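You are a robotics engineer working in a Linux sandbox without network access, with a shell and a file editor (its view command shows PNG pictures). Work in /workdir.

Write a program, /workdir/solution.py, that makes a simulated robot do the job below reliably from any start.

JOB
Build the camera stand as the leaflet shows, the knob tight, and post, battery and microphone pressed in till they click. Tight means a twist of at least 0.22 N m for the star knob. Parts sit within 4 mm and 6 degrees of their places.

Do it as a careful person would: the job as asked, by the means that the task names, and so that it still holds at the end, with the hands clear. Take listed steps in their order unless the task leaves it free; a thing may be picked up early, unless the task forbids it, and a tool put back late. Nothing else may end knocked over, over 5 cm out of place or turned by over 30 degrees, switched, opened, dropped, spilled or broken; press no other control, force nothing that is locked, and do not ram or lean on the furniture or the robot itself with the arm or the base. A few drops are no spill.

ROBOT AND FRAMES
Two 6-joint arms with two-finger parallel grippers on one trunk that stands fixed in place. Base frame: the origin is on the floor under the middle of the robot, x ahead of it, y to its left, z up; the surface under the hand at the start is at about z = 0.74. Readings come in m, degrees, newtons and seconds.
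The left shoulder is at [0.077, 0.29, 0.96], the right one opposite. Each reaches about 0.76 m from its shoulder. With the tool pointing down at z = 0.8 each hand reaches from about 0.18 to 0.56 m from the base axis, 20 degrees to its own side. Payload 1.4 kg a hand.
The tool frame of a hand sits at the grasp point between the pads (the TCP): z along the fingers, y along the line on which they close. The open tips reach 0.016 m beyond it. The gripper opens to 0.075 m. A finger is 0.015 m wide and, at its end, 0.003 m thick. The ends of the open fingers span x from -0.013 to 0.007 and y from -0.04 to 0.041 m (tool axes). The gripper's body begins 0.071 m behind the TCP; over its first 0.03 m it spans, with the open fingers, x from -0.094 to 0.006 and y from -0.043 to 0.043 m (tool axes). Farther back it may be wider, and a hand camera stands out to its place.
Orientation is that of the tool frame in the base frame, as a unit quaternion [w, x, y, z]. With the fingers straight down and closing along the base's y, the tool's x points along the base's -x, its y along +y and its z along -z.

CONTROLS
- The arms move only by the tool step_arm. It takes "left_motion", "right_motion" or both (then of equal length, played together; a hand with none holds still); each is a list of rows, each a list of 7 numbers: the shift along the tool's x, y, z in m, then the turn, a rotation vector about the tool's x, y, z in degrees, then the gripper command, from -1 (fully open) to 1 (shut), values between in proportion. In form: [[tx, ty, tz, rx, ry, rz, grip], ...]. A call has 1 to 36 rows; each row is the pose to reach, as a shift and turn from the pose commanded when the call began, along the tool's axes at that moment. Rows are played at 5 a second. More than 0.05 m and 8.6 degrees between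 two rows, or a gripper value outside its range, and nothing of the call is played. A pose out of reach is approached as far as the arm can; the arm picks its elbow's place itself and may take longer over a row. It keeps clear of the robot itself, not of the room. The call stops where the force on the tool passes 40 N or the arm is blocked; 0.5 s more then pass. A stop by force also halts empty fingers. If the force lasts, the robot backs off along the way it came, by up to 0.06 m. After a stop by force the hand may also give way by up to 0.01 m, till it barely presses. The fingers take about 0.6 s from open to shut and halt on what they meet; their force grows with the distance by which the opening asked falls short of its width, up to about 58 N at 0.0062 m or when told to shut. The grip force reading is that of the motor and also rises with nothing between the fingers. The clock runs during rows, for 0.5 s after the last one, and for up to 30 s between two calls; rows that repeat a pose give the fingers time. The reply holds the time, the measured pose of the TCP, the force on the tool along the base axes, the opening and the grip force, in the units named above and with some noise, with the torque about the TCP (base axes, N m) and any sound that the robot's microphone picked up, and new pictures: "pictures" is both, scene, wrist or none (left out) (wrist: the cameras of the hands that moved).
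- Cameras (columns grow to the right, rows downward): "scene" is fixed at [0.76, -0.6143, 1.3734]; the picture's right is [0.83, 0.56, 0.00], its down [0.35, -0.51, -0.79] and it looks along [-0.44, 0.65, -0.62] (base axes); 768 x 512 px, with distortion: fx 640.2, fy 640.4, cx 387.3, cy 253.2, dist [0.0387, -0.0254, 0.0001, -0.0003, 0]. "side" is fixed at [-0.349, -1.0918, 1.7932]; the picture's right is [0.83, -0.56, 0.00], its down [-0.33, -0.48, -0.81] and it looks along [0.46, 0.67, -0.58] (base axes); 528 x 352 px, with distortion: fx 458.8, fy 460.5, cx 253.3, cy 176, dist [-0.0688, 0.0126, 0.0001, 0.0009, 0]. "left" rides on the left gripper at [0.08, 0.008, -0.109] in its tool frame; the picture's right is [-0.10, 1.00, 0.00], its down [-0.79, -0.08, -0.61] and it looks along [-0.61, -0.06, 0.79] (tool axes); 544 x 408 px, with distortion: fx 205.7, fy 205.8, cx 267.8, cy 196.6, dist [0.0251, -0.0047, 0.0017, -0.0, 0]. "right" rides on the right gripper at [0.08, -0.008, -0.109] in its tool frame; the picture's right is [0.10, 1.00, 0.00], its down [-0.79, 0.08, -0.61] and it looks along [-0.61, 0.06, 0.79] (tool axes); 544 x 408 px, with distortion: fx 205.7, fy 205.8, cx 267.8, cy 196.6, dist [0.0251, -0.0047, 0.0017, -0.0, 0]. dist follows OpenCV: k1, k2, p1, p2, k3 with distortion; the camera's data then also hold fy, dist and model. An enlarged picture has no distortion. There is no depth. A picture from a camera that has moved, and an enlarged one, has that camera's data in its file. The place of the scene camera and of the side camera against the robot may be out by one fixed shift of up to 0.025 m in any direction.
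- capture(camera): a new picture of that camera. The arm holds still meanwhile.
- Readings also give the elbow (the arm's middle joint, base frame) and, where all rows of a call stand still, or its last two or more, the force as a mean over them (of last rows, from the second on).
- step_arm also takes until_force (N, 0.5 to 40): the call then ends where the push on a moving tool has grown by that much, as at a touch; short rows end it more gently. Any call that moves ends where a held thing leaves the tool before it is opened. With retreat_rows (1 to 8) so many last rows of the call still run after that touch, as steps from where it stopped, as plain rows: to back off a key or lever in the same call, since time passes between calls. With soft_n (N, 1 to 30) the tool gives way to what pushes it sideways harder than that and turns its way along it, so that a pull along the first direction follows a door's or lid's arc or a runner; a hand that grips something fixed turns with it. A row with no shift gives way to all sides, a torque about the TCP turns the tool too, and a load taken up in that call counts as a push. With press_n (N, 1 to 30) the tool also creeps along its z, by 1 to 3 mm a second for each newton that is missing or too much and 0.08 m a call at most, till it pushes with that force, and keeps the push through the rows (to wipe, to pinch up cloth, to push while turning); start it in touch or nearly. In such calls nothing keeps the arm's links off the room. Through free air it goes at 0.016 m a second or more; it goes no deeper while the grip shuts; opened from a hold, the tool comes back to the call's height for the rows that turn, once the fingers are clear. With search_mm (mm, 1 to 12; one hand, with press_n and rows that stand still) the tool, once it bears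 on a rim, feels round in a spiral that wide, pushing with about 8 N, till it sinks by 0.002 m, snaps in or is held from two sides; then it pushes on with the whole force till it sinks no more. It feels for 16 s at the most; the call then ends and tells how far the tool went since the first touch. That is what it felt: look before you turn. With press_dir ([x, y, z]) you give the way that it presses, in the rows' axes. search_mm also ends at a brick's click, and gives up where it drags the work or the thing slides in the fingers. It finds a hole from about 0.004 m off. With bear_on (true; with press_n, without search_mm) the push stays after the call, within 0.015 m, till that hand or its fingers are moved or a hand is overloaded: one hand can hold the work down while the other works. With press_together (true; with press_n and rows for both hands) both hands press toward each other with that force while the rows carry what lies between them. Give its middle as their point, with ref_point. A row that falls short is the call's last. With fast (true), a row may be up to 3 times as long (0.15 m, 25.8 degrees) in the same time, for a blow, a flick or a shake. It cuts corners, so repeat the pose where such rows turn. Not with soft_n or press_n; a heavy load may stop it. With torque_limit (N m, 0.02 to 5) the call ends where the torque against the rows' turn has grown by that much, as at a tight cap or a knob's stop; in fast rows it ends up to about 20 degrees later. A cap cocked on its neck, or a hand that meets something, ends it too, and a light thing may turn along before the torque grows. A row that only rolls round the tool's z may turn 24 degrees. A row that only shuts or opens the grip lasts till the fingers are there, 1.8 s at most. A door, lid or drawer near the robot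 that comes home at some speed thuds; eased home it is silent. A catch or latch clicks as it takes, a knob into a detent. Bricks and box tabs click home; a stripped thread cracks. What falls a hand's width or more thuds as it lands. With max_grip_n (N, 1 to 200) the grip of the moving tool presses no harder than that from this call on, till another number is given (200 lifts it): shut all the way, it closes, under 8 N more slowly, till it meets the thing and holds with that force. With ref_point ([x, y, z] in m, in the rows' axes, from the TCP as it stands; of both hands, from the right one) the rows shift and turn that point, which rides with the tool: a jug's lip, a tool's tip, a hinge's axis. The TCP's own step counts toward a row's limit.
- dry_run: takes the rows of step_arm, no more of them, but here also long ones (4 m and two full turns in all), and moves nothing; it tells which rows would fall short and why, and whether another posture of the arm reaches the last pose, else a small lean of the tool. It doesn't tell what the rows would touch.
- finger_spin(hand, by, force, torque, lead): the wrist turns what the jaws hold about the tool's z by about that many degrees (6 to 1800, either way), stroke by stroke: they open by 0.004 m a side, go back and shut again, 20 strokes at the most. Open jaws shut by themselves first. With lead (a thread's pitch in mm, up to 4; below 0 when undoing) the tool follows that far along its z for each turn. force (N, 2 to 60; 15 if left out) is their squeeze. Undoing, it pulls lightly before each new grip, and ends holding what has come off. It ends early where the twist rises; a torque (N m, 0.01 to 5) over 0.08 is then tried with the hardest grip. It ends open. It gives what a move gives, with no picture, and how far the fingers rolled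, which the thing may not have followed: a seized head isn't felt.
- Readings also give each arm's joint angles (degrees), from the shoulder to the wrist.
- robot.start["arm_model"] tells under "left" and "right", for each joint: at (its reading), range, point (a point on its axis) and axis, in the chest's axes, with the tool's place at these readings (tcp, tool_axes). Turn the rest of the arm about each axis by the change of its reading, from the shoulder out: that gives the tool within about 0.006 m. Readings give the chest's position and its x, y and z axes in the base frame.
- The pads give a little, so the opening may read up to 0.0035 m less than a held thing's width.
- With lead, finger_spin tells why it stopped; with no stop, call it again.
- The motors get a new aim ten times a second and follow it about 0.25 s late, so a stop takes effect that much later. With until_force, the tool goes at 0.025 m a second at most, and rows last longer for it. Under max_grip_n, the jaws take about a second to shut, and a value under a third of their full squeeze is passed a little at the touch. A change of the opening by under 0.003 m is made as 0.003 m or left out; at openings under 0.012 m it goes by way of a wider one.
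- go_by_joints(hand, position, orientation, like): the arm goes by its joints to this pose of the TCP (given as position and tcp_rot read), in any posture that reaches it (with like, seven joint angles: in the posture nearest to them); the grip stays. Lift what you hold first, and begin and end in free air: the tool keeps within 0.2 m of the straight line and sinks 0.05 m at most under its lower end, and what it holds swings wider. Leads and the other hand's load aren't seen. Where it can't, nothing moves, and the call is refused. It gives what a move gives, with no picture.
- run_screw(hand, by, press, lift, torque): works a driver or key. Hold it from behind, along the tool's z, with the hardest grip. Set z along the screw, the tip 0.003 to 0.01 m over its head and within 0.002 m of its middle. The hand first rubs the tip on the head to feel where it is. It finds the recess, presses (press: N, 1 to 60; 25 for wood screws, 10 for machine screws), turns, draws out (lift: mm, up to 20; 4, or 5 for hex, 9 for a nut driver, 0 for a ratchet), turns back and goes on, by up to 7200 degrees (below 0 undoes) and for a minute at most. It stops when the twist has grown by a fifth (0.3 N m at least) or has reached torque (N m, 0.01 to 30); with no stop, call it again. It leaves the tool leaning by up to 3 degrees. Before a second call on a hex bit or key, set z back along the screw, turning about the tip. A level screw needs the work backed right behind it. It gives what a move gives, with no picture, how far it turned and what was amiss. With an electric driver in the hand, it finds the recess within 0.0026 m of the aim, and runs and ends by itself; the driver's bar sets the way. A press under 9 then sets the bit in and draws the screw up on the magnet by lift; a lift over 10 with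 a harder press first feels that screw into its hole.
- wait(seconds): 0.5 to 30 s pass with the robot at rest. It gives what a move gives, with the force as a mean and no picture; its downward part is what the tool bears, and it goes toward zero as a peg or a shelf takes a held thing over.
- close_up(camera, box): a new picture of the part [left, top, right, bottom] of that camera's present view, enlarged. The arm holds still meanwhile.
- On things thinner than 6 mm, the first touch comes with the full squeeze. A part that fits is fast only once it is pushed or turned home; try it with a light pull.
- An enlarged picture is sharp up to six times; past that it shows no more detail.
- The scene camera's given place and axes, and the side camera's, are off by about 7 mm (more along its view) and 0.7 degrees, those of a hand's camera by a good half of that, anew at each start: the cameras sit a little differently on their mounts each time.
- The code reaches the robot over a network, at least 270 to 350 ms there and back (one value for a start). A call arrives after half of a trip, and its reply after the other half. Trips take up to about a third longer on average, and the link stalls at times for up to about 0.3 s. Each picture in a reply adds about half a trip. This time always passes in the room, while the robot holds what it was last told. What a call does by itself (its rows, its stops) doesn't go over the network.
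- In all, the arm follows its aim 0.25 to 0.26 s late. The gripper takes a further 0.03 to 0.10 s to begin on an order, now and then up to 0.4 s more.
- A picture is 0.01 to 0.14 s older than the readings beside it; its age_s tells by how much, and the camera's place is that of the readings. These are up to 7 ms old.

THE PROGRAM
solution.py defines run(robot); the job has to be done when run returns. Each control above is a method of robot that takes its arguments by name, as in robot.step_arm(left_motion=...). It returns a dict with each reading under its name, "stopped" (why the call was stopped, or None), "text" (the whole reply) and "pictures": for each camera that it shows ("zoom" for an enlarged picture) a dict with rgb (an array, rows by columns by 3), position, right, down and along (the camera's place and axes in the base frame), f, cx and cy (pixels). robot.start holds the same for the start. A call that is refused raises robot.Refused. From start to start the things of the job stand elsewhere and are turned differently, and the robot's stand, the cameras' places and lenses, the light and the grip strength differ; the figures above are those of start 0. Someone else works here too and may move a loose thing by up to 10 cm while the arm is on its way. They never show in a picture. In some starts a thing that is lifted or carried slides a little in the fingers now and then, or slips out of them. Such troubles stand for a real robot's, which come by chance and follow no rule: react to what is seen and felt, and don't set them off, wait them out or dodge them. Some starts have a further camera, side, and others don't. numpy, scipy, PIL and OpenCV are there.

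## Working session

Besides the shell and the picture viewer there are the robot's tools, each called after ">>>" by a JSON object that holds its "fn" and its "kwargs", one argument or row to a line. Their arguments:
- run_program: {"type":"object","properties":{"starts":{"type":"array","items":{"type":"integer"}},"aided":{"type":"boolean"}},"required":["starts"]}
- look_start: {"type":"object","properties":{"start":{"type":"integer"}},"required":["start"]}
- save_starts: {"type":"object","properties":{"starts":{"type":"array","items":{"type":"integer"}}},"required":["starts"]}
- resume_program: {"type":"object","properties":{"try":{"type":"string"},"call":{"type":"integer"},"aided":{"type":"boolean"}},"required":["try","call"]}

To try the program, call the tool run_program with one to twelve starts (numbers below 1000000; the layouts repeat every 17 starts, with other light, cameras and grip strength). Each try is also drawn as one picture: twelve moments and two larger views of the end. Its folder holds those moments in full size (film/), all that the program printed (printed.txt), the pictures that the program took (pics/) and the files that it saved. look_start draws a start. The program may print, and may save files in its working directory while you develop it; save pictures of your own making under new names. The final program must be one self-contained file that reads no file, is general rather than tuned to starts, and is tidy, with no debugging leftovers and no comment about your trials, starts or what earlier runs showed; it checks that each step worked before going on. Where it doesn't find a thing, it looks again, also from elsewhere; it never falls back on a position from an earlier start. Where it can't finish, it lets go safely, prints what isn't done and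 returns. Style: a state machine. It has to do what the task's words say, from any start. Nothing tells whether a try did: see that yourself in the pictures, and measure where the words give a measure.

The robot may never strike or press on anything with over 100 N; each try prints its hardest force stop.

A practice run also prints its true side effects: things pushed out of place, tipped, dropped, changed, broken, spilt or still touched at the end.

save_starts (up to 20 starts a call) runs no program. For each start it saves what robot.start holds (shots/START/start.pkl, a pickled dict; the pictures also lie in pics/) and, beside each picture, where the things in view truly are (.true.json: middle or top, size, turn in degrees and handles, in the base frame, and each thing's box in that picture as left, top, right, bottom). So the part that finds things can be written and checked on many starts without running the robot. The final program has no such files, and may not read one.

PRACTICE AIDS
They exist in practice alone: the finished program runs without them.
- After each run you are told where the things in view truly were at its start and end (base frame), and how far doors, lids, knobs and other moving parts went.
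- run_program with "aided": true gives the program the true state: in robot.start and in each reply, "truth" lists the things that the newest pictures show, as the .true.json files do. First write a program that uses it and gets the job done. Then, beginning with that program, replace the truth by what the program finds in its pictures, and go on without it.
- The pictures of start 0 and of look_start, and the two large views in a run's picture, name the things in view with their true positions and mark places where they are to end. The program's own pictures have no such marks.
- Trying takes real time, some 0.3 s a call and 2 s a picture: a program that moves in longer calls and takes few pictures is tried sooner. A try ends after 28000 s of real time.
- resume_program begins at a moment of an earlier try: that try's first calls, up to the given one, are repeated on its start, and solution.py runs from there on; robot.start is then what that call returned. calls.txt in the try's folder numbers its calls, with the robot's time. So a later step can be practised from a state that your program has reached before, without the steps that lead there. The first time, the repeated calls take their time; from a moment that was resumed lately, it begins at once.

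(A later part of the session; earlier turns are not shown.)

```bash
cd /workdir/dev; cat src/g_plan.py
```

```text
# ---------------------------------------------------------------- planning

PERCHES = {side: [joints_for(side, downward((x, -y * s, z), heading * DEG * s, tilt * DEG)) for x, y, z, heading, tilt in (
    (0.29, 0.25, 1.03, 15, 30), (0.27, 0.22, 1.15, 15, 42), (0.27, 0.32, 1.04, 12, 28), (0.28, 0.33, 1.18, 0, 48))]
    for side, s in SIDE.items()}
SPARE_OPENING, BACK_OFF, LIFT, HOVER = 15 * MM, 40 * MM, 14 * MM, 9 * MM
REGRASP_COST, TIGHT = 3.0, 0.36
KNOB_GRIP, KNOB_OPENING = np.array([0, 0, 20 * MM]), 52 * MM
DETOURS = ((0.09, 0.02, 0), (0, 0, 0.08), (0.14, 0.07, 0), (0.22, 0.14, 0), (0.03, 0.08, 0), (0.28, 0.2, 0))
GRIP_DEPTHS = ((3 * MM, 0.0), (8 * MM, 0.15), (11.5 * MM, 0.45), (14.5 * MM, 1.0))


def other(side):
    return "left" if side == "right" else "right"


def finger_points(opening):
    """Balls that fill both fingers, in the tool's frame."""
    one = FINGER_BALLS + [0, opening / 2, 0, 0]
    return np.vstack([one, one * [1, -1, 1, 1]])


def placed_balls(T, balls):
    return np.c_[apply(T, balls[:, :3]), balls[:, 3]]


def link_balls(joints):
    """Balls along the forearm and the wrist."""
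    forearm = joints[2] + np.linspace(0, 1, 8)[:, None] * (joints[3] - joints[2])
    link = unit(joints[4] - joints[3])
    outward = unit(np.cross(link, np.cross(joints[2] - joints[1], joints[3] - joints[2])))
    return np.c_[np.vstack([forearm, (joints[3] + joints[4]) / 2, joints[4] + 0.05 * outward]), np.full(10, 0.036)]


def arm_balls(belief, side, q):
    """Balls that roughly fill an arm with open fingers."""
    T, joints, _ = chain(side, q + belief.joint_error(side, q))
    mounting = belief.mounting(side)
    hand = placed_balls(mounting @ T, np.vstack([HAND_BALLS, finger_points(FULL_OPENING)[::9]]))
    return np.vstack([hand, link_balls(apply(mounting, joints))])


def gap_between(a, b):
    return (np.linalg.norm(a[:, None, :3] - b[:, :3], axis=2) - a[:, 3:] - b[:, 3]).min()


def shortened(path, toward):
    """A path's postures after the first, with the corners cut as far as the straight ways have room."""
    path = [a + (b - a) * share for a, b in zip(path, path[1:]) for share in (0, 1 / 3, 2 / 3)] + path[-1:]
    short, at = [], 0
    while at < len(path) - 1:
        at = next(j for j in range(len(path) - 1, at, -1) if j == at + 1 or toward(path[at], path[j]) is path[j])
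        short.append(path[at])
    return short


def route_length(side, a, b):
    A, B = tool_pose(side, a), tool_pose(side, b)
    return norm(A[:3, 3] - B[:3, 3]) + 0.12 * norm(b - a)


class Ground:
    """The part of the table that is known to be free of other things: where the kit lay, and what was seen bare."""

    def __init__(self):
        self.corners, self.bare = np.zeros((0, 2)), np.zeros(Overhead.GRID.shape[:2], np.uint8)
        self.note_parts([])

    def cells(self, points):
        cells = np.round((points[:, :2] - Overhead.GRID[0, 0, :2]) / Overhead.CELL).astype(np.int32)
        return np.clip(cells, 0, np.array(self.bare.shape[::-1], np.int32) - 1)

    def note_parts(self, footprints):
        for points in footprints:
            outline = cv2.convexHull(self.cells(points))
            cv2.fillConvexPoly(self.bare, outline, 1)
            cv2.polylines(self.bare, [outline], True, 1, 9)
        self.corners = np.vstack([self.corners] + [points[:, :2] for points in footprints])
        self.near_edge, far = self.corners[:, 0].min(initial=0.4), self.corners[:, 0].max(initial=0.45)
        before_robot = [(x, y) for x in (0.0, min(0.5, far - 0.14)) for y in (-0.38, 0.38)]
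        self.fence = ConvexHull(np.vstack([self.corners, before_robot])).equations
        self.left_limit = max(0.42, self.corners[:, 1].max(initial=0) + 0.08)

    def carries(self, points):
        u, v = self.cells(points).T
        return (points[:, 0].min() > self.near_edge and (points[:, :2] @ self.fence[:, :2].T + self.fence[:, 2]).max() < 0
                and self.bare[v, u].mean() > 0.95)


class Room:
    """What one arm, with whatever it holds, has to keep clear of.

    Beyond the ground that the kit was laid out on, the arm stays above a slope, for other things stand there.
    """

    def __init__(self, belief, ground, side, seated=(), mate=None):
        self.side, self.mounting = side, belief.mounting(side)
        self.error = belief.joint_error(side, belief.joints[side])
        self.poses = {name: belief.where(name) for name in PARTS if name in belief and belief.root(name) != side}
        for name in seated:
            self.poses[name] = self.seat(name)
        self.things = {name: (PARTS[name].shape, inv(T), apply(T, PARTS[name].shape.middle))
                       for name, T in self.poses.items()}
        self.mate = arm_balls(belief, other(side), belief.joints[other(side)] if mate is None else mate)
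        self.fence, self.wall = ground.fence, ground.left_limit

    def seat(self, name):
        return self.poses[PARTS[name].host] @ PARTS[name].seat

    def joints(self, T):
        return joints_for(self.side, inv(self.mounting) @ T) - self.error

    def tool(self, q):
        return self.mounting @ tool_pose(self.side, q + self.error)

    def strain(self, T):
        """How awkward these tool poses are; infinite out of reach."""
        q = self.joints(T)
        room, tilt = joint_room(q), np.arccos(np.clip(-T[..., 2, 2], -1, 1))
        cost = (0.35 * (tilt / (30 * DEG)) ** 2 + (np.maximum(14 * DEG - room, 0) / (12 * DEG)) ** 2
                + 0.15 * (q[..., 5] / (90 * DEG)) ** 2 + (np.maximum(q[..., 0] - 50 * DEG, 0) / (11 * DEG)) ** 2)
        return np.where(room > 2 * DEG, cost, np.inf)

    def gap_to_things(self, balls, skip=()):
        gap = 0.05
        for name, (shape, back, middle) in self.things.items():
            near = np.linalg.norm(balls[:, :3] - middle, axis=1) - balls[:, 3] < shape.radius + gap
            if name not in skip and near.any():
                gap = min(gap, (shape.distance(apply(back, balls[near, :3])) - balls[near, 3]).min())
        return gap

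    def gaps(self, q, opening, load=None, skip=()):
        """The free space round the arm and its load (points in the tool's frame): to things, and to the table."""
        T, joints, _ = chain(self.side, q + self.error)
        T, joints = self.mounting @ T, apply(self.mounting, joints)
        hand = np.vstack([finger_points(opening), HAND_BALLS + [0, 0, 0, 3 * MM]]
                         + ([] if load is None else [np.c_[load, np.zeros(len(load))]]))
        hand = placed_balls(T, hand)
        balls = np.vstack([hand, link_balls(joints)])
        x, y, z, radius = balls.T
        beyond = (balls[:, :2] @ self.fence[:, :2].T + self.fence[:, 2]).max(1)
        slope = (0.04 + 0.45 * (z - TABLE) - radius - beyond).min()
        trunk = np.minimum(np.maximum(hand[:, 0] - 0.16, hand[:, 2] - 0.92),
                           np.hypot(hand[:, 0] - 0.05, hand[:, 1]) - 0.06) - hand[:, 3]
        mate = gap_between(np.vstack([balls[radius > 8 * MM], balls[::7]]), self.mate)
        self.why = dict(slope=slope - .02, wall=self.wall - (y + radius).max(), trunk=trunk.min(), mate=mate - .015, table=(z - radius).min() - TABLE, **{n: self.gap_to_things(balls, [m for m in self.things if m != n]) for n in self.things if n not in skip}) if TRACE.get('why') else None  #dev
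        bounds = min(slope - 0.02, self.wall - (y + radius).max(), trunk.min(), mate - 0.015)
        return min(self.gap_to_things(balls, skip), bounds + 0.03 if bounds > 0 else bounds), (z - radius).min() - TABLE

    def close_quarters(self, name, tool, width, opening, rise, least=0.0):
        """The drawback of taking or leaving a part with this tool pose; infinite if something is in the way."""
        worst = 0.0
        for T, apart in ((tool, opening), (tool, width), (shift(z=rise) @ tool, width),
                         (tool @ shift(z=-BACK_OFF / 2), opening), (tool @ shift(z=-BACK_OFF), opening),
                         (shift(z=rise / 2) @ tool, width))[:5 + (rise > 2 * LIFT)]:
            q = self.joints(T)
            self.why = dict(reach=-1)  #dev
            if joint_room(q) < 1.5 * DEG:
                return np.inf
            things, table = self.gaps(q, apart, None, [name])
            if things < least + MM or table < least:
                return np.inf
            worst = max(worst, 0.8 * (1 - things / (7 * MM)), 0.3 * (1 - table / (3 * MM)))
        return worst

    def way_out(self, T, opening):
        """The tool pose backed off along the fingers till the hand is in the clear, as far as it reaches."""
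        best = T
        for back in np.arange(0.02, 0.141, 0.01):
            q = self.joints(T @ shift(z=-back))
            things, table = self.gaps(q, opening) if joint_room(q) > 1.5 * DEG else (0, 0)
            if things < MM:
                break
            best = T @ shift(z=-back)
            if back > BACK_OFF and things > 0.025 and table > 0.045:
                break
        return best

    def route(self, start, goal, opening, load=None, ease=1.0, effort=60):
        """Postures that lead from one to another, or None; ease scales the room to spare.

        Trees of paths grow from both ends till they meet, and the path is then cut short.
        """
        side = self.side
        ends = [(self.tool(q), *self.gaps(q, opening, load)) for q in (start, goal)]

        def roomy(q):
            T, (things, table) = self.tool(q), self.gaps(q, opening, load)
            away = [norm(T[:3, 3] - E[:3, 3]) + 0.03 * angle_of(inv(E) @ T) for E, _, _ in ends]
            return (things >= min([0.025 * ease] + [gap - 1.5 * MM + 0.15 * ease * max(d - 0.03, 0)
                                                    for (_, gap, _), d in zip(ends, away)])
                    and table >= min([0.09 * ease] + [gap - 1.5 * MM + 0.35 * ease * d
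                                                      for (_, _, gap), d in zip(ends, away)]))

        def toward(a, b):
            """The last posture with room on the straight way from a to b."""
            count, last = int(route_length(side, a, b) / 0.016) + 1, a
            for k in range(1, count + 1):
                if not roomy(a + (b - a) * k / count):
                    return last
                last = a + (b - a) * k / count
            return b

        def extend(tree, path, target):
            q = toward(path[-1], target)
            if q is not path[-1]:
                tree.append(path + [q])
                return tree[-1]

        self.last_route = ends, 0  #dev
        if toward(start, goal) is goal:
            return [goal]
        trees, dice = [[[start]], [[goal]]], np.random.default_rng(effort)
        promise = [[min(gap, 0.04)] for _, gap, _ in ends]
        for k in range(effort):
            near, far = trees[k % 2], trees[1 - k % 2]
            at = 0 if k < 2 * len(DETOURS) else int(np.argmax(promise[k % 2]))
            promise[k % 2][at] -= MM
            grown = extend(near, near[at], self.detour(self.tool(near[at][-1]), k // 2, dice))
            met = grown and extend(far, min(far, key=lambda p: norm((p[-1] - grown[-1]) * [3, 3, 2.5, 1.2, 1, 0.6])), grown[-1])
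            if met and met[-1] is grown[-1]:
                self.last_route = ends, k  #dev
                return shortened(grown + met[-2::-1] if k % 2 == 0 else met + grown[-2::-1], toward)
            for tree, merits in zip(trees, promise):
                merits += [min(self.gaps(path[-1], opening, load)[0], 0.04) for path in tree[len(merits):]]
        return None

    def detour(self, T, k, dice):
        """The k-th posture to try as a waypoint from a tool pose: above and behind it first, then at random."""
        inward = unit((shoulder(self.side) - T[:3, 3]) * [1, 1, 0])
        for attempt in range(30):
            if k < len(DETOURS):
                up, near, back = np.array(DETOURS[k]) * 0.85 ** attempt
                S = shift(*(up * Z + near * inward)) @ T @ shift(z=-back)
            else:
                size = dice.choice([0.06, 0.15])
                S = shift(*dice.normal(size / 2 * Z, size)) @ T @ pose(rot(dice.normal(0, 3 * size, 3)))
            q = self.joints(S)
            if joint_room(q) > 2 * DEG:
                return q
        return PERCHES[self.side][0]

    def viewpoints(self, target, opening, turned=0.0):
        """Postures from which the hand's camera sees a point well, the best first."""
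        heading = np.arctan2(*(target - shoulder(self.side))[1::-1])
        sight, poses, costs = np.array([-0.3, 0, 0.954]), [], []
        for turn, tilt, distance in product(np.radians([-70, -35, 0, 35, 70]), np.radians([-12, 3, 18, 33, 48]),
                                            (0.24, 0.31, 0.39, 0.47)):
            T = downward(target, heading + turn, tilt)
            poses.append(T @ shift(*-(SIDE_MOUNTS[self.side][:3, 3] + distance * sight)))
            costs.append(7 * distance + 0.8 * tilt + 1.2 * abs(turn - turned))
        poses = np.array(poses)
        costs = np.array(costs) + self.strain(poses)
        for k in np.argsort(costs)[:np.isfinite(costs).sum()]:
            q = self.joints(poses[k])
            things, table = self.gaps(q, opening)
            if things > 0.03 and table > 0.1:
                yield q


class Grasps:
    """All the ways to hold a part: tool poses in its frame, with the width between the pads and a drawback."""

    def __init__(self, part):
        found = []
        for (place, line, width, cost), sign, (depth, drawback) in product(
                part.grips, (-1, 1), GRIP_DEPTHS):
            y = sign * line
            balls = np.vstack([finger_points(width + 2 * MM), HAND_BALLS + [0, 0, 0, 2 * MM]])
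            for pitch in np.arange(48) * 7.5 * DEG:
                z = rot(y * pitch) @ -Z
                x = np.cross(y, z)
                G = pose(np.array([x, y, z]).T, place - depth * z + (12 * MM - depth) / 3 * x)
                if (any((rest @ S @ G)[2, 2] < -0.2 for rest in part.rests for S in part.likenesses[:8])
                        and (part.shape.distance(apply(G, balls[:, :3])) > balls[:, 3] - MM).all()):
                    found += [np.r_[(S @ G).ravel(), width, cost + drawback] for S in part.likenesses]
        found = np.array(found)
        found = found[np.unique(np.round(found[:, :16], 4) + 0.0, axis=0, return_index=True)[1]]
        self.poses, self.widths, self.costs = found[:, :16].reshape(-1, 4, 4), found[:, 16], found[:, 17]
        self.steepest = 0.6 if len(part.turns) > 12 else 0.2

    def suit(self, T):
        """Which of them come from above and keep the fingers off the table, for the part at this pose."""
        tools = T @ self.poses
        tips = np.array([(7, 0, 15, 1), (-5, 0, 15, 1), (-17, 0, 0, 1)]) * [MM, MM, MM, 1]
        slope = np.abs(tools[:, 2, 1])
        lowest = (tools[:, 2] @ tips.T).min(1) - slope * (self.widths / 2 + 5 * MM)
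        return (tools[:, 2, 2] < -0.2) & (slope < self.steepest) & (lowest > TABLE + 0.8 * MM)


class Plan:
    """One carry of a part: by which hand, how held, and where to (a likeness of its seat, or a spot on the table).

    A small part may be taken askew by a turn about the upright; it comes round as the fingers close.
    """

    def __init__(self, side, grasp, width, skew=0.0, likeness=None, spot=None):
        self.side, self.grasp, self.width, self.skew = side, grasp, width, skew
        self.likeness, self.spot = likeness, spot

    def pick(self, here):
        return askew(here @ self.grasp, self.skew)

    def opening(self, here):
        return opening_for(self.width, here @ self.grasp, self.skew)


def askew(tools, skew):
    turned = tools.copy()
    turned[..., :3, :3] = rz(skew) @ tools[..., :3, :3]
    return turned


def opening_for(width, tool, skew=0.0):
    """How wide to come at a part; less so where one finger is nearer to the table than the other."""
    spare = SPARE_OPENING if abs(tool[2, 1]) < 0.2 else SPARE_OPENING / 2
    return min(width / np.cos(skew) + spare + 0.02 * abs(np.tan(skew)), FULL_OPENING)


class Planner:
    """Chooses hands and grasps, with stops on the table where one grasp cannot serve from pick to seat."""

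    def __init__(self, belief):
        self.belief = belief
        self.ground, self.grasps, self.banned = Ground(), {}, []

    def room(self, side, seated=(), alone=False):
        """The room for an arm; alone, the other arm is taken to be as far out of the way as it goes."""
        return Room(self.belief, self.ground, side, seated, PERCHES[other(side)][-1] if alone else None)

    def lift_for(self, name):
        """How far a part has to rise to come free of what it stands in."""
        parent = self.belief.parent[name]
        return LIFT + (0 if parent is None or parent in SIDE else 26 * MM if parent == "block" else PARTS[name].clear)

    def spots(self, name, rest, rooms):
        """Poses on free, known table for a part in this resting pose, each with a drawback for close neighbours."""
        part = PARTS[name]
        skin = apply(rest, part.skin[::len(part.skin) // 40 + 1])
        period = 2 * np.pi / (len(part.turns) if abs(rest[2, 2]) > 0.9 else 1)
        places = [np.array([x, y, TABLE]) for x in np.arange(0.25, 0.6, 0.03) for y in np.arange(-0.33, 0.34, 0.035)]
        places = [p for p in places if self.ground.carries(p + 0.025 * np.array([X, -X, Y, -Y]))]
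        tries = [pose(rz(yaw), place) for place in places for yaw in np.arange(0, period - 0.01, 15 * DEG)]
        found = []
        for k in np.random.default_rng(0).permutation(len(tries)):
            points = apply(tries[k], skin)
            if self.ground.carries(points):
                gap = min(room.gap_to_things(np.c_[points, np.zeros(len(points))], [name]) for room in rooms)
                if gap > 0.012:
                    found.append((tries[k] @ rest, max(0.0, 1 - gap / 0.04)))
            if len(found) == 260:
                break
        return found

    def plan(self, name, width=None, seated=(), early=False):
        """The next carry of a part that lies somewhere or is held (by this width); None if there is no way.

        With `seated`, it plans as if those parts were mounted. With `early` as well, the part is first
        taken to a spot now, from where it can be mounted then.
        """
        if name not in self.grasps:
            self.grasps[name] = Grasps(PARTS[name])
        search, rests = Search(self, name, width, seated, early), list(PARTS[name].rests)
        for _ in range(6):
            best = search.best()
            while rests and (best is None or (best[0] > REGRASP_COST + 2 and not search.spots)):
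                search.add_spots(rests.pop(0))
                best = search.best()
            if best is None or (seated and not early) or self.passable(name, best[1]):
                break
            trace("no route for", name, best[1].side, round(float(best[0]), 2))  #dev
            search.discourage(best[1])
            best = None
        trace("plan", name, len(seated), early, best and (best[1].side, round(float(best[0]), 2), best[1].width, (best[1].grasp[:3, 3] * 1e3).round().tolist(), "skew", round(best[1].skew / DEG), "tilt", round(np.degrees(np.arccos(-(search.here @ best[1].grasp)[2, 2]))), None if best[1].spot is None else best[1].spot[:2, 3].round(2).tolist()))  #dev

    def stations(self, name, plan, room):
        """The tool's poses on a carry: before the pick, after the lift, above the goal, and at the goal."""
        here = self.belief.where(name)
        pick = plan.pick(here)
        goal = (room.seat(name) @ plan.likeness if plan.spot is None else plan.spot) @ plan.grasp
        above = shift(z=PARTS[name].clear + HOVER if plan.spot is None else LIFT) @ goal
        if self.belief.parent[name] in SIDE:
            return pick, pick, above, goal
        return room.way_out(pick, plan.opening(here)), shift(z=self.lift_for(name)) @ pick, above, goal

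    def stroke(self):
        """The hand and the tool poses, in the knob's upright frame, of the longest clockwise stroke round the knob."""
        centre, best = self.belief.where("knob")[:3, 3], (0, None, None)
        for side, tilt in product(SIDE, np.radians([0, 12, 22, 32, 42])):
            room, run = self.room(side, (), True), []
            ahead = np.arctan2(*(centre - shoulder(side))[1::-1])
            for heading in ahead + np.radians(np.arange(110, -111, -10)):
                grasp = downward(KNOB_GRIP, heading, tilt) @ shift(2 * MM, 0, -5 * MM)
                q = room.joints(shift(*centre) @ grasp)
                fine = joint_room(q) > 7 * DEG and room.gaps(q, KNOB_OPENING, None, ["knob"])[0] > 6 * MM
                run = run + [grasp] if fine else []
                if min(len(run), 17) - 8 * tilt > best[0]:
                    best = (min(len(run), 17) - 8 * tilt, side, run)
        return best[1:]

    def passable(self, name, plan):
        """Whether there are ways to the part and with it to its goal."""
        room = self.room(plan.side, (), True)
        before, lifted, above, _ = room.joints(np.array(self.stations(name, plan, room)))
        if self.belief.parent[name] not in SIDE:
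            opening = plan.opening(self.belief.where(name))
            if room.route(PERCHES[plan.side][0], before, opening, None, TIGHT, 120) is None:
                trace("  no way there", why_ends(room, opening))  #dev
                return False
            del room.things[name]
        load = apply(inv(plan.grasp), PARTS[name].skin)
        way = room.route(lifted, above, plan.width, load, TIGHT, 120)
        trace("  carry", way is not None, why_ends(room, plan.width, load))  #dev
        return way is not None


class Search:
    """The cheapest chain of carries. Costs start from reach alone; close quarters are checked on the best chain only."""

    def __init__(self, planner, name, width, seated, early):
        belief, part, grasps = planner.belief, PARTS[name], planner.grasps[name]
        self.planner, self.name, self.early, self.here = planner, name, early, belief.where(name)
        self.later = {side: planner.room(side, seated, True) for side in SIDE}
        self.now = {side: planner.room(side, (), True) for side in SIDE} if early else self.later
        self.holder = belief.parent[name] if belief.parent[name] in SIDE else None
        pickable = grasps.suit(self.here) & (self.holder is None)
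        useful = np.flatnonzero(np.any([pickable] + [grasps.suit(shift(z=TABLE) @ rest) for rest in part.rests], 0))
        self.sides, self.useful = np.repeat(list(SIDE), len(useful)), np.tile(useful, 2)
        self.poses, self.widths, self.costs = (a[self.useful] for a in (grasps.poses, grasps.widths, grasps.costs))
        pickable = pickable[self.useful]
        if self.holder:
            self.poses = np.concatenate([self.poses, [belief.between(name, self.holder)[0]]])
            self.sides, self.widths, self.costs, pickable = map(
                np.append, (self.sides, self.widths, self.costs, pickable), (self.holder, width, 0, False))
        small = part.shape.radius < 0.06 and belief.parent[name] is None
        self.skews = np.radians([0, -20, 20, -35, 35][:5 if small and len(part.turns) > 12 else 3 if small else 1])
        self.goals = self.later["left"].seat(name) @ np.array(part.goals)
        self.picking = np.full((len(self.poses), len(self.skews)), np.inf)
        self.seating = np.full((len(self.poses), len(self.goals)), np.inf)
        for side, room in self.later.items():
            mine = (self.sides == side) & pickable
            tools = self.here @ self.poses[mine]
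            costs = self.costs[mine] + 4 * np.maximum(np.abs(tools[:, 2, 1]) - 0.1, 0)
            for tool in (T for banned, hand, T in planner.banned if (banned, hand) == (name, side)):
                costs = costs + 2.5 * (np.abs(tools - tool).max((1, 2)) < 0.2)
            for j, skew in enumerate(self.skews):
                self.picking[mine, j] = 0.6 * room.strain(askew(tools, skew)) + costs + 4 * abs(skew)
            mine = (self.sides == side) & (self.costs < 3)
            tools = self.goals @ self.poses[mine, None]
            self.seating[mine] = 0.8 * (room.strain(tools) + room.strain(shift(z=part.clear + HOVER) @ tools))
        self.spots, self.resting, self.checked = [], np.zeros((len(self.poses), 0), np.float32), set()
        if self.holder:
            self.picking[-1, 0] = 0.0
            self.checked.add(("pick", len(self.poses) - 1, 0))

    def add_spots(self, rest):
        spots = self.planner.spots(self.name, rest, {self.now["left"], self.later["left"]})
        suits = self.planner.grasps[self.name].suit(shift(z=TABLE) @ rest)[self.useful]
        suits &= np.abs((rest @ self.poses)[:len(suits), 2, 1]) < 0.55
        if self.holder:
            suits = np.append(suits, (rest @ self.poses[-1])[2, 2] < -0.2)
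        resting = np.full((len(self.poses), len(spots)), np.inf, np.float32)
        for side, room in self.later.items():
            mine = (self.sides == side) & suits
            sloping = 4 * np.maximum(np.abs((rest @ self.poses[mine])[:, 2, 1]) - 0.1, 0)
            for j, (T, drawback) in enumerate(spots):
                resting[mine, j] = 0.6 * room.strain(T @ self.poses[mine]) + drawback / 2 + sloping
        self.spots += [T for T, _ in spots]
        self.resting = np.hstack([self.resting, resting])

    def discourage(self, plan):
        """Makes the grasps like that of a plan dearer, or (for a part in the hand) its goal."""
        if not self.holder:
            alike = np.abs(self.poses - plan.grasp)[:, :3, :3].max((1, 2)) < 0.3
            self.picking[alike & (self.sides == plan.side)] += 1.5
        elif plan.spot is None:
            self.seating[-1, np.argmin(self.seating[-1])] += 4
        else:
            self.resting[-1, [norm(T[:3, 3] - plan.spot[:3, 3]) < 0.06 for T in self.spots]] += 4

    def check(self, table, key, rooms, tool, rise, skew=0.0):
        """Adds the cost of close quarters to an entry, once; True if that changed little."""
        if key in self.checked:
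            return True
        self.checked.add(key)
        side, width = self.sides[key[1]], self.widths[key[1]]
        opening, tool = opening_for(width, tool, skew), askew(tool, skew)
        least = -MM if self.holder and key[1] == len(self.poses) - 1 else 0.0
        added = max(room[side].close_quarters(self.name, tool, width, opening, rise, least) for room in rooms)
        table[key[1:]] += added
        return added < 0.05

    def best(self):
        """The cost of the cheapest chain and its first carry."""
        part, lift = PARTS[self.name], self.planner.lift_for(self.name)
        live = np.flatnonzero(np.isfinite(self.resting).any(1))
        for _ in range(1500):
            picking, direct = self.picking.min(1), self.seating.min(1)
            onward, stopping, from_spot = direct, [np.full(len(direct), np.inf)], []
            while len(live) and len(from_spot) < 3 and not (from_spot and np.isfinite(picking + onward).any()):
                totals = self.resting[live] + (self.costs + onward)[live, None].astype(np.float32)
                from_spot.append((totals.min(0), live[totals.argmin(0)]))
                stopping.append(stopping[0].copy())
                stopping[-1][live] = (self.resting[live] + from_spot[-1][0]).min(1) + REGRASP_COST
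                onward = np.minimum(direct, stopping[-1])
            costs = picking + (stopping[-1] if self.early else onward)
            k = first = int(np.argmin(costs))
            if not np.isfinite(costs[k]):
                return None
            s = int(np.argmin(self.picking[k]))
            sound = self.check(self.picking, ("pick", k, s), [self.now], self.here @ self.poses[k], lift, self.skews[s])
            stops, level = [], len(from_spot)
            while stopping[level][k] < direct[k] or (self.early and not stops):
                level -= 1
                j = int(np.argmin(self.resting[k] + from_spot[level][0]))
                stops.append(self.spots[j])
                for k in (k, from_spot[level][1][j]):
                    sound &= self.check(self.resting, ("rest", k, j), [self.now, self.later][:1 + self.early],
                                        self.spots[j] @ self.poses[k], LIFT)
            g = int(np.argmin(self.seating[k]))
            sound &= self.check(self.seating, ("seat", k, g), [self.later], self.goals[g] @ self.poses[k], part.clear + HOVER)
            if sound:
                return costs[first], Plan(str(self.sides[first]), self.poses[first], self.widths[first], self.skews[s],
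                                          *((None, stops[0]) if stops else (part.goals[g], None)))
        return None
```

```bash
cd /workdir/dev; cat src/e_belief.py src/f_sight.py
```

```text
# ------------------------------------------------------------------ belief

SETTLED = (0.03, 0.03, 0.03, 0.02, 0.02, 0.02)
BACKLASH = 0.13 * DEG
WANDER = np.radians([0.08, 0.1, 0.15, 0.2, 0.15, 0.15])


def gravity_torques(side, q):
    T, points, axes = chain(side, q)
    links = [(1, 1.3, (points[1] + points[2]) / 2), (2, 1.0, (points[2] + points[3]) / 2),
             (3, 0.45, (points[3] + points[4]) / 2), (4, 0.4, points[4]), (5, 0.7, points[4] + 0.08 * T[:3, 2])]
    torques = np.zeros(6)
    for last, mass, middle in links:
        lever = middle - points[:last + 1]
        torques[:last + 1] += 9.81 * mass * (lever[:, 0] * axes[:last + 1, 1] - lever[:, 1] * axes[:last + 1, 0])
    return torques


def about(T, point, covariance):
    """A covariance given in the base's axes about a point, as one of the twist of the frame T."""
    A = adjoint(inv(T) @ shift(*point))
    return A @ covariance @ A.T


class Belief:
    """Where cameras, hands and parts truly are: a Kalman filter over a tree of frames.

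    A hand's frame follows from its joint readings and their errors (offset, sag and a wandering rest).
    Every other frame has a pose in its parent, which is None for the room.
    """

    def __init__(self):
        self.covariance = np.zeros((0, 0))
        self.slot, self.value, self.parent = {}, {}, {}
        self.joints, self.play, self.lost = {}, {}, set()

    def __contains__(self, name):
        return name in self.value and name not in self.lost and self.root(name) not in self.lost

    def put(self, name, parent, value, covariance):
        if name not in self.slot:
            self.slot[name] = slice(len(self.covariance), len(self.covariance) + len(covariance))
            self.covariance = np.pad(self.covariance, (0, len(covariance)))
        at = self.slot[name]
        self.covariance[at], self.covariance[:, at] = 0, 0
        self.covariance[at, at] = covariance
        self.value[name], self.parent[name] = value, parent
        self.lost.discard(name)

    def add_arm(self, side, q):
        self.put(side + " base", None, shift(*shoulder(side)), spread(8, 4, 3, 0.5, 0.6, 0.3))
        errors = np.radians([0] * 6 + [0, 0.06, -0.04, 0.3, 0.3, 0] + [0] * 6)
        sigmas = np.r_[np.radians([0.8, 0.9, 1.1, 2.6, 1.6, 2.6, 0, 0.06, 0.15, 0.4, 0.7, 0.5]), WANDER]
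        self.put(side, side + " base", errors, np.diag(sigmas ** 2))
        self.joints[side], self.play[side] = q, 0.0

    def forget(self, name):
        """Marks a part as lost; its last pose stays as a hint."""
        self.attach(name, None)
        self.lost.add(name)

    def loosen(self, name, covariance):
        self.covariance[self.slot[name], self.slot[name]] += covariance

    def note_joints(self, side, q):
        """New readings; the wandering error fades and grows anew with the way travelled."""
        change = q - self.joints[side]
        self.play[side] = np.clip(self.play[side] - change[0], -BACKLASH, BACKLASH)
        self.joints[side] = q
        kept = np.exp(-norm(change) / 0.6)
        at = slice(self.slot[side].stop - 6, self.slot[side].stop)
        self.value[side][12:] *= kept
        self.covariance[at] *= kept
        self.covariance[:, at] *= kept
        self.covariance[at, at] += np.diag((1 - kept ** 2) * WANDER ** 2 + (0.01 * DEG) ** 2)

    def joint_error(self, side, q):
        offset, sag, wander = self.value[side].reshape(3, 6)
        return offset + sag * gravity_torques(side, q) + wander + np.eye(6)[0] * self.play[side]

    def mounting(self, side):
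        return self.value[side + " base"] @ shift(*-shoulder(side))

    def where(self, name):
        if name is None:
            return np.eye(4)
        if name in SIDE:
            q = self.joints[name]
            return self.mounting(name) @ tool_pose(name, q + self.joint_error(name, q))
        return self.where(self.parent[name]) @ self.value[name]

    def slope(self, name):
        """The frame's own twist per unit of each state."""
        J = np.zeros((6, len(self.covariance)))
        if name in SIDE:
            q = self.joints[name] + self.joint_error(name, self.joints[name])
            T = tool_pose(name, q)
            turning = adjoint(pose(T[:3, :3].T)) @ jacobian(name, q)
            J[:, self.slot[name]] = np.hstack([turning, turning * gravity_torques(name, q), turning])
            J[:, self.slot[name + " base"]] = adjoint(inv(T) @ shift(*shoulder(name)))
        elif name is not None:
            J = adjoint(inv(self.value[name])) @ self.slope(self.parent[name])
            J[:, self.slot[name]] += np.eye(6)
        return J

    def between(self, a, b):
        """The pose of b in a, and its slope."""
        T = inv(self.where(a)) @ self.where(b)
        return T, self.slope(b) - adjoint(inv(T)) @ self.slope(a)

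    def doubt(self, a, b):
        """The pose of b in a, and its covariance."""
        T, J = self.between(a, b)
        return T, J @ self.covariance @ J.T

    def observe(self, a, b, measured, covariance, extra=np.zeros(6)):
        """Takes in a measurement of b in a: the pose `measured`, moved on by the twist `extra`."""
        before, step = dict(self.value), np.zeros(len(self.covariance))
        for _ in range(3):
            T, J = self.between(a, b)
            gain = np.linalg.solve(J @ self.covariance @ J.T + covariance, J @ self.covariance).T
            step = gain @ (untwist(inv(T) @ measured) + extra + J @ step)
            for name, value in before.items():
                change = step[self.slot[name]]
                self.value[name] = value + change if name in SIDE else value @ twist(change)
        keep = np.eye(len(step)) - gain @ J
        self.covariance = keep @ self.covariance @ keep.T + gain @ covariance @ gain.T

    def transform(self, name, rows):
        F = np.eye(len(self.covariance))
        F[self.slot[name]] = rows
        self.covariance = F @ self.covariance @ F.T

    def attach(self, name, parent):
        """Hands a frame over to another parent, leaving it where it is."""
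        self.value[name], J = self.between(parent, name)
        self.parent[name] = parent
        self.transform(name, J)

    def relabel(self, name, symmetry):
        """Takes an equivalent pose of a symmetric part as its pose."""
        self.value[name] = self.value[name] @ symmetry
        self.transform(name, adjoint(inv(symmetry)) @ np.eye(len(self.covariance))[self.slot[name]])

    def root(self, name):
        """The hand that carries this part, or the lowest part of the pile that it belongs to."""
        while name not in SIDE and self.parent[name] is not None:
            name = self.parent[name]
        return name


# ------------------------------------------------------------------- sight

SIDE_MOUNTS = {side: pose(Rotation.from_matrix([[0.097 * s, -0.7871, -0.6091], [0.9953, 0.0767 * s, 0.0594 * s],
                                                [0, -0.612, 0.7909]]).as_matrix(), (0.08, -0.008 * s, -0.109))
               for side, s in SIDE.items()}
ON_TABLE = spread(300, 300, 0.3, 0.1, 0.1, 30)
WORK_AREA = np.array([(x, y, TABLE) for x in np.arange(0.2, 0.8, 0.06) for y in np.arange(-0.42, 0.5, 0.06)])


def along_link(a, b):
    z = unit(b - a)
    x = unit(np.cross(z, (0.1, 1, 0.01)))
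    return pose(np.array([x, np.cross(z, x), z]).T, a)


class Sight:
    """Keeps the belief true to the pictures: follows the parts that are known and seeks the others."""

    def __init__(self, robot, belief, openings):
        self.robot, self.belief, self.openings = robot, belief, openings
        self.lenses, self.whites, self.frames = {}, {}, {}
        self.marks = {name: 0.0 for name, part in PARTS.items() if part.mark is not None}
        for camera, picture in robot.start["pictures"].items():
            view = self.lenses[camera] = View(picture)
            if camera in SIDE:
                self.frames[camera] = camera + " eye"
                belief.put(camera + " eye", camera, SIDE_MOUNTS[camera], spread(3.5, 3.5, 6, 0.4, 0.4, 0.4))
            else:
                self.frames[camera] = camera
                belief.put(camera, None, view.stated_pose, spread(14, 14, 18, 0.6, 0.6, 0.6))

    def known(self):
        return [name for name in PARTS if name in self.belief]

    def snap(self, camera, points=None, border=0.02):
        """A new picture: the whole view, or enlarged round these points. None if they are out of view."""
        if points is None:
            return self.develop(camera, self.robot.capture(camera=camera)["pictures"][camera], True)
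        lens = self.lenses[camera]
        placed = apply(inv(self.belief.where(self.frames[camera])), points)
        placed = placed[(placed[:, 2] > 0.03) & lens.inside(lens.project(placed), -20)]
        if not len(placed):
            return None
        pixels, margin = lens.project(placed), lens.f * border / np.median(placed[:, 2])
        low, high = pixels.min(0) - margin, pixels.max(0) + margin
        half = lens.size / 2 * np.clip(((high - low) / lens.size).max(), 1 / 6, 0.95)
        middle = np.clip((low + high) / 2, half, lens.size - half)
        box = [int(round(v)) for v in np.r_[middle - half, middle + half]]
        return self.develop(camera, self.robot.close_up(camera=camera, box=box)["pictures"]["zoom"], False)

    def develop(self, camera, picture, whole):
        view = View(picture)
        view.camera, view.frame = camera, self.frames[camera]
        if whole or camera not in self.whites:
            points = apply(inv(self.belief.where(view.frame)), WORK_AREA[np.abs(WORK_AREA[:, 0] - 0.44) < 0.2])
            seen = Match(view, None, self.blockers(view.frame)).unblocked(points)
            colours = view.at(view.colours, view.project(points[seen]))
            if len(colours) > 15:
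                colours = colours[np.argsort(colours.sum(1))]
                self.whites[camera] = np.median(colours[len(colours) // 2:len(colours) * 9 // 10], 0)
        view.white = self.whites.get(camera, np.percentile(view.colours[::8, ::8], 75, (0, 1)))
        return view

    def blockers(self, frame, but=None):
        """Whatever may stand before a thing: its shape, the camera's pose in it, and a margin."""
        belief, things = self.belief, []
        for side in SIDE:
            tool, mounting = belief.where(side), belief.mounting(side)
            things += [(FINGERS[s], tool @ shift(y=s * self.openings[side] / 2), 1.5 * MM) for s in (-1, 1)]
            things.append((HAND, tool, 4 * MM))
            if frame != side + " eye":
                joints = apply(mounting, chain(side, belief.joints[side])[1])
                stalk = apply(tool, [(-0.015, 0, -0.113), (0.09, 0, -0.115)])
                things += [(shape, along_link(a, b), 0.0) for shape, a, b in (
                    (LINK, joints[1], joints[2]), (LINK, joints[2], joints[3]), (WRIST, joints[3], joints[4]),
                    (STALK, *stalk))]
        things += [(PARTS[name].shape, belief.where(name), 0.8 * MM) for name in self.known() if name != but]
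        eye = belief.where(frame)
        return [(shape, inv(T) @ eye, margin) for shape, T, margin in things]

    def matcher(self, view, name):
        return Match(view, PARTS[name].shape, self.blockers(view.frame, name), PARTS[name].tint)

    def take_in(self, view, name, fit):
        self.belief.observe(view.frame, name, fit.pose, fit.covariance(), fit.covariance() @ fit.pull)

    def calibrate(self, view):
        """Places a hand's camera on its hand by the open fingers."""
        expected, covariance = self.belief.doubt(view.frame, view.camera)
        fit = Match(view, OPEN_FINGERS).locate(expected, covariance)
        trace("fingers", view.camera, fit and round(fit.score, 2))  #dev
        if fit is None or fit.score < 0.5:
            return False
        fit.information = np.linalg.inv(np.linalg.inv(fit.information) + spread(0.25, 0.15, 0.3, 0.4, 0.4, 0.4))
        fit.pull = np.zeros(6)
        self.take_in(view, view.camera, fit)
        return True

    def slack(self, name):
        """What may have shifted unseen, and how: a held part between the pads, or the foot of a pile on the table."""
        root = self.belief.root(name)
        if root in SIDE:
            A = adjoint(self.belief.between(name, root)[0])
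            return name, A @ spread(4, 0.1, 4, 0.3, 6, 0.3) @ A.T
        T = self.belief.where(root)
        return root, about(T, apply(T, PARTS[root].shape.centre), spread(5, 5, 0.05, 0.05, 0.05, 4))

    def follow(self, view, name, widen=1.0):
        """Looks for a part where it is believed to be, and failing that, within its slack.

        True if it is there, False if it should be in sight but is not, None if the picture cannot tell.
        """
        match = self.matcher(view, name)
        expected, covariance = self.belief.doubt(view.frame, name)
        match.samples(expected)
        if match.in_sight < 28:
            return None
        well_seen = match.in_sight > 0.5 * match.possible
        covariance = 2 * covariance + spread(*SETTLED)
        fit = match.locate(expected, covariance)
        good = self.credible(match, fit, 0.42)
        if widen and not (good and fit.score > 0.52 and fit.surprise < 3.2):
            loose, slack = self.slack(name)
            A = widen * adjoint(self.belief.between(name, loose)[0])
            wide = match.locate(expected, covariance + A @ slack @ A.T)
            if (self.credible(match, wide, 0.5) and wide.share_seen > 0.25
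                    and (not good or fit.surprise > 3.2 or wide.score > fit.score + 0.12)):
                trace("  shifted", name, loose)  #dev
                self.belief.loosen(loose, widen ** 2 * slack)
                fit, good = wide, True
        trace_fit(self, view, name, match, fit, expected, good, None)  #dev
        if not good:
            return False if well_seen else None
        self.belief.loosen(name, spread(*SETTLED))
        self.take_in(view, name, fit)
        self.read_mark(view, name)
        return True

    @staticmethod
    def credible(match, fit, least):
        return (fit is not None and fit.count >= 25 and fit.score > least + 4 / fit.count and fit.surprise < 5
                and match.tint_share(fit.pose) > 0.35)

    def read_mark(self, view, name):
        """Tells the marked face of a part from the plain one opposite, and turns the belief round if need be."""
        part = PARTS[name]
        if part.mark is None:
            return
        reverse = part.flip if len(part.likenesses) > len(part.turns) else part.turns[1]
        middle, width, height = part.mark
        face = np.array([middle + a * width + b * height for a in np.linspace(-1, 1, 15) for b in np.linspace(-1, 1, 9)])
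        match, T = self.matcher(view, name), self.belief.between(view.frame, name)[0]
        for sign, S in ((1, T), (-1, T @ reverse)):
            points = apply(S, face)
            facing = -unit(points.mean(0)) @ S[:3, :3] @ unit(np.cross(width, height))
            pixels = view.project(points[match.unblocked(points)])
            if facing > 0.25 and len(pixels) > 0.6 * len(face) and np.ptp(pixels, axis=0).min() > 14:
                low, high = np.percentile(view.at(view.colours, pixels).mean(1), (8, 92))
                self.marks[name] += sign * facing * np.clip((high - low - 0.38) / 0.2, -1, 1)
                trace("mark", name, sign, round(high - low, 2), round(self.marks[name], 2))  #dev
        if self.marks[name] < 0:
            self.belief.relabel(name, reverse)
            self.marks[name] *= -1

    def corners(self, name):
        return apply(self.belief.where(name), PARTS[name].shape.corners)

    def in_sight(self, camera, name):
        """The share of a part's edges that a camera can see now."""
        frame = self.frames[camera]
        match = Match(self.lenses[camera], PARTS[name].shape, self.blockers(frame, name))
        match.samples(self.belief.between(frame, name)[0])
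        return match.in_sight / match.possible

    def look(self, camera, names, points=None, border=0.02, widen=1.0):
        """Takes an enlarged picture of some points (or of the first part) and follows the parts in it."""
        if self.in_sight(camera, names[0]) < 0.12:
            return dict.fromkeys(names)
        view = self.snap(camera, self.corners(names[0]) if points is None else points, border)
        return {name: view and self.follow(view, name, widen) for name in names if name in self.belief}

    def confirm(self, name, cameras, enough=1, **options):
        """Looks at a part with one camera after another, till enough of them have seen it; answers as follow does."""
        results = []
        for camera in cameras:
            if camera in self.frames and results.count(True) < enough:
                results.append(self.look(camera, [name], **options)[name])
        return True if True in results else False if False in results else None

    def overview(self, camera, picture=None):
        """A whole picture, with the largest known parts followed in it."""
        view = self.snap(camera) if picture is None else self.develop(camera, picture, True)
        for name in ("plate", "block"):
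            if name in self.belief:
                self.follow(view, name)
        return view

    def seek(self, view, name, rests, near=None, within=1.0, lean=0.3):
        """Seeks a resting part in a whole picture, and makes sure of it in an enlarged one."""
        part, eye, tries = PARTS[name], self.belief.where(view.frame), []
        guesses = self.guesses(view, name, rests, near, within)
        for T in guesses + [T @ pose(rz(np.pi)) for T in guesses if name in ("plate", "block")]:
            fit = self.judge(view, name, T, lean)
            tries.append((fit.score, self.laid(part, T, eye @ fit.pose)) if fit else (0.0, T))
        tries.sort(key=lambda t: -t[0])
        best, least = None, 0.46
        for score, T in tries[:2 + (len(tries) > 2 and tries[2][0] > 0)]:
            if least < 0.62 and (best is None or score > 0):
                close = self.snap(view.camera, apply(T, part.shape.corners), 0.035)
                fit = close and self.judge(close, name, T, lean)
                if fit and fit.score > least:
                    best, least = (close, name, T, fit, lean), fit.score
        if best:
            self.adopt(*best)
        return best is not None

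    @staticmethod
    def laid(part, rest, seen):
        """The resting pose that is nearest to the one seen."""
        T = pose(rz(yaw_of(seen @ inv(rest)))) @ rest
        T[:2, 3] += (apply(seen, part.shape.centre) - apply(T, part.shape.centre))[:2]
        return T

    def guesses(self, view, name, rests, near=None, within=1.0):
        """The likeliest resting poses of a part in a picture, the best first."""
        part, eye = PARTS[name], self.belief.where(view.frame)
        flat, results = Overhead(view, eye, self.blockers(view.frame, name)), []
        for rest in rests:
            merits, yaws = flat.merits(part, rest)
            if near is not None:
                merits[np.linalg.norm(flat.GRID[..., :2] - near[:2], axis=2) > within] = 0
            for _ in range(4):
                v, u = np.unravel_index(merits.argmax(), merits.shape)
                results.append((merits[v, u], pose(rz(yaws[v, u]), flat.GRID[v, u]) @ rest))
                cv2.circle(merits, (int(u), int(v)), 7, 0, -1)
        results.sort(key=lambda r: -r[0])
        trace("guesses", view.camera, name, [(round(float(m), 2), (T[:2, 3] * 1e3).round().tolist()) for m, T in results[:4]])  #dev
        return [T for merit, T in results if merit > max(0.6 * results[0][0], 0.1) and self.free(name, T)][:4]

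    def free(self, name, T):
        """Whether a part could be there without running through another."""
        points = apply(T, PARTS[name].shape.inner)
        return all((PARTS[thing].shape.distance(apply(inv(self.belief.where(thing)), points)) < -MM).mean() < 0.1
                   for thing in self.known() if thing != name and self.belief.root(thing) != name)

    def judge(self, view, name, T, lean=0.3):
        """Fits a part round a guessed resting pose; gives the fit if it is credible."""
        match, eye = self.matcher(view, name), self.belief.where(view.frame)
        room, doubt = self.belief.doubt(view.frame, None)
        covariance = (about(T, apply(T, PARTS[name].shape.centre), spread(4, 4, lean, lean, lean, 6))
                      + adjoint(inv(T)) @ doubt @ adjoint(inv(T)).T)
        fit = match.locate(inv(eye) @ T, covariance)
        good = self.credible(match, fit, 0.4) and fit.share_seen > 0.45
        if good and PARTS[name].accent:
            good = match.shows_accent(fit.pose, *PARTS[name].accent)
        trace_fit(self, view, name, match, fit, inv(eye) @ T, good, "judge")  #dev
        return fit if good else None

    def adopt(self, view, name, T, fit, lean=0.0):
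        """Takes a part as resting on the table, seen as the fit says."""
        part = PARTS[name]
        T = self.laid(part, T, self.belief.where(view.frame) @ fit.pose)
        covariance = ON_TABLE + (lean > 1) * spread(0, 0, lean, lean, lean, 0)
        self.belief.put(name, None, T, about(T, apply(T, part.shape.centre), covariance))
        self.take_in(view, name, fit)
        if name in self.marks:
            self.marks[name] = 0.0
            self.read_mark(view, name)
```

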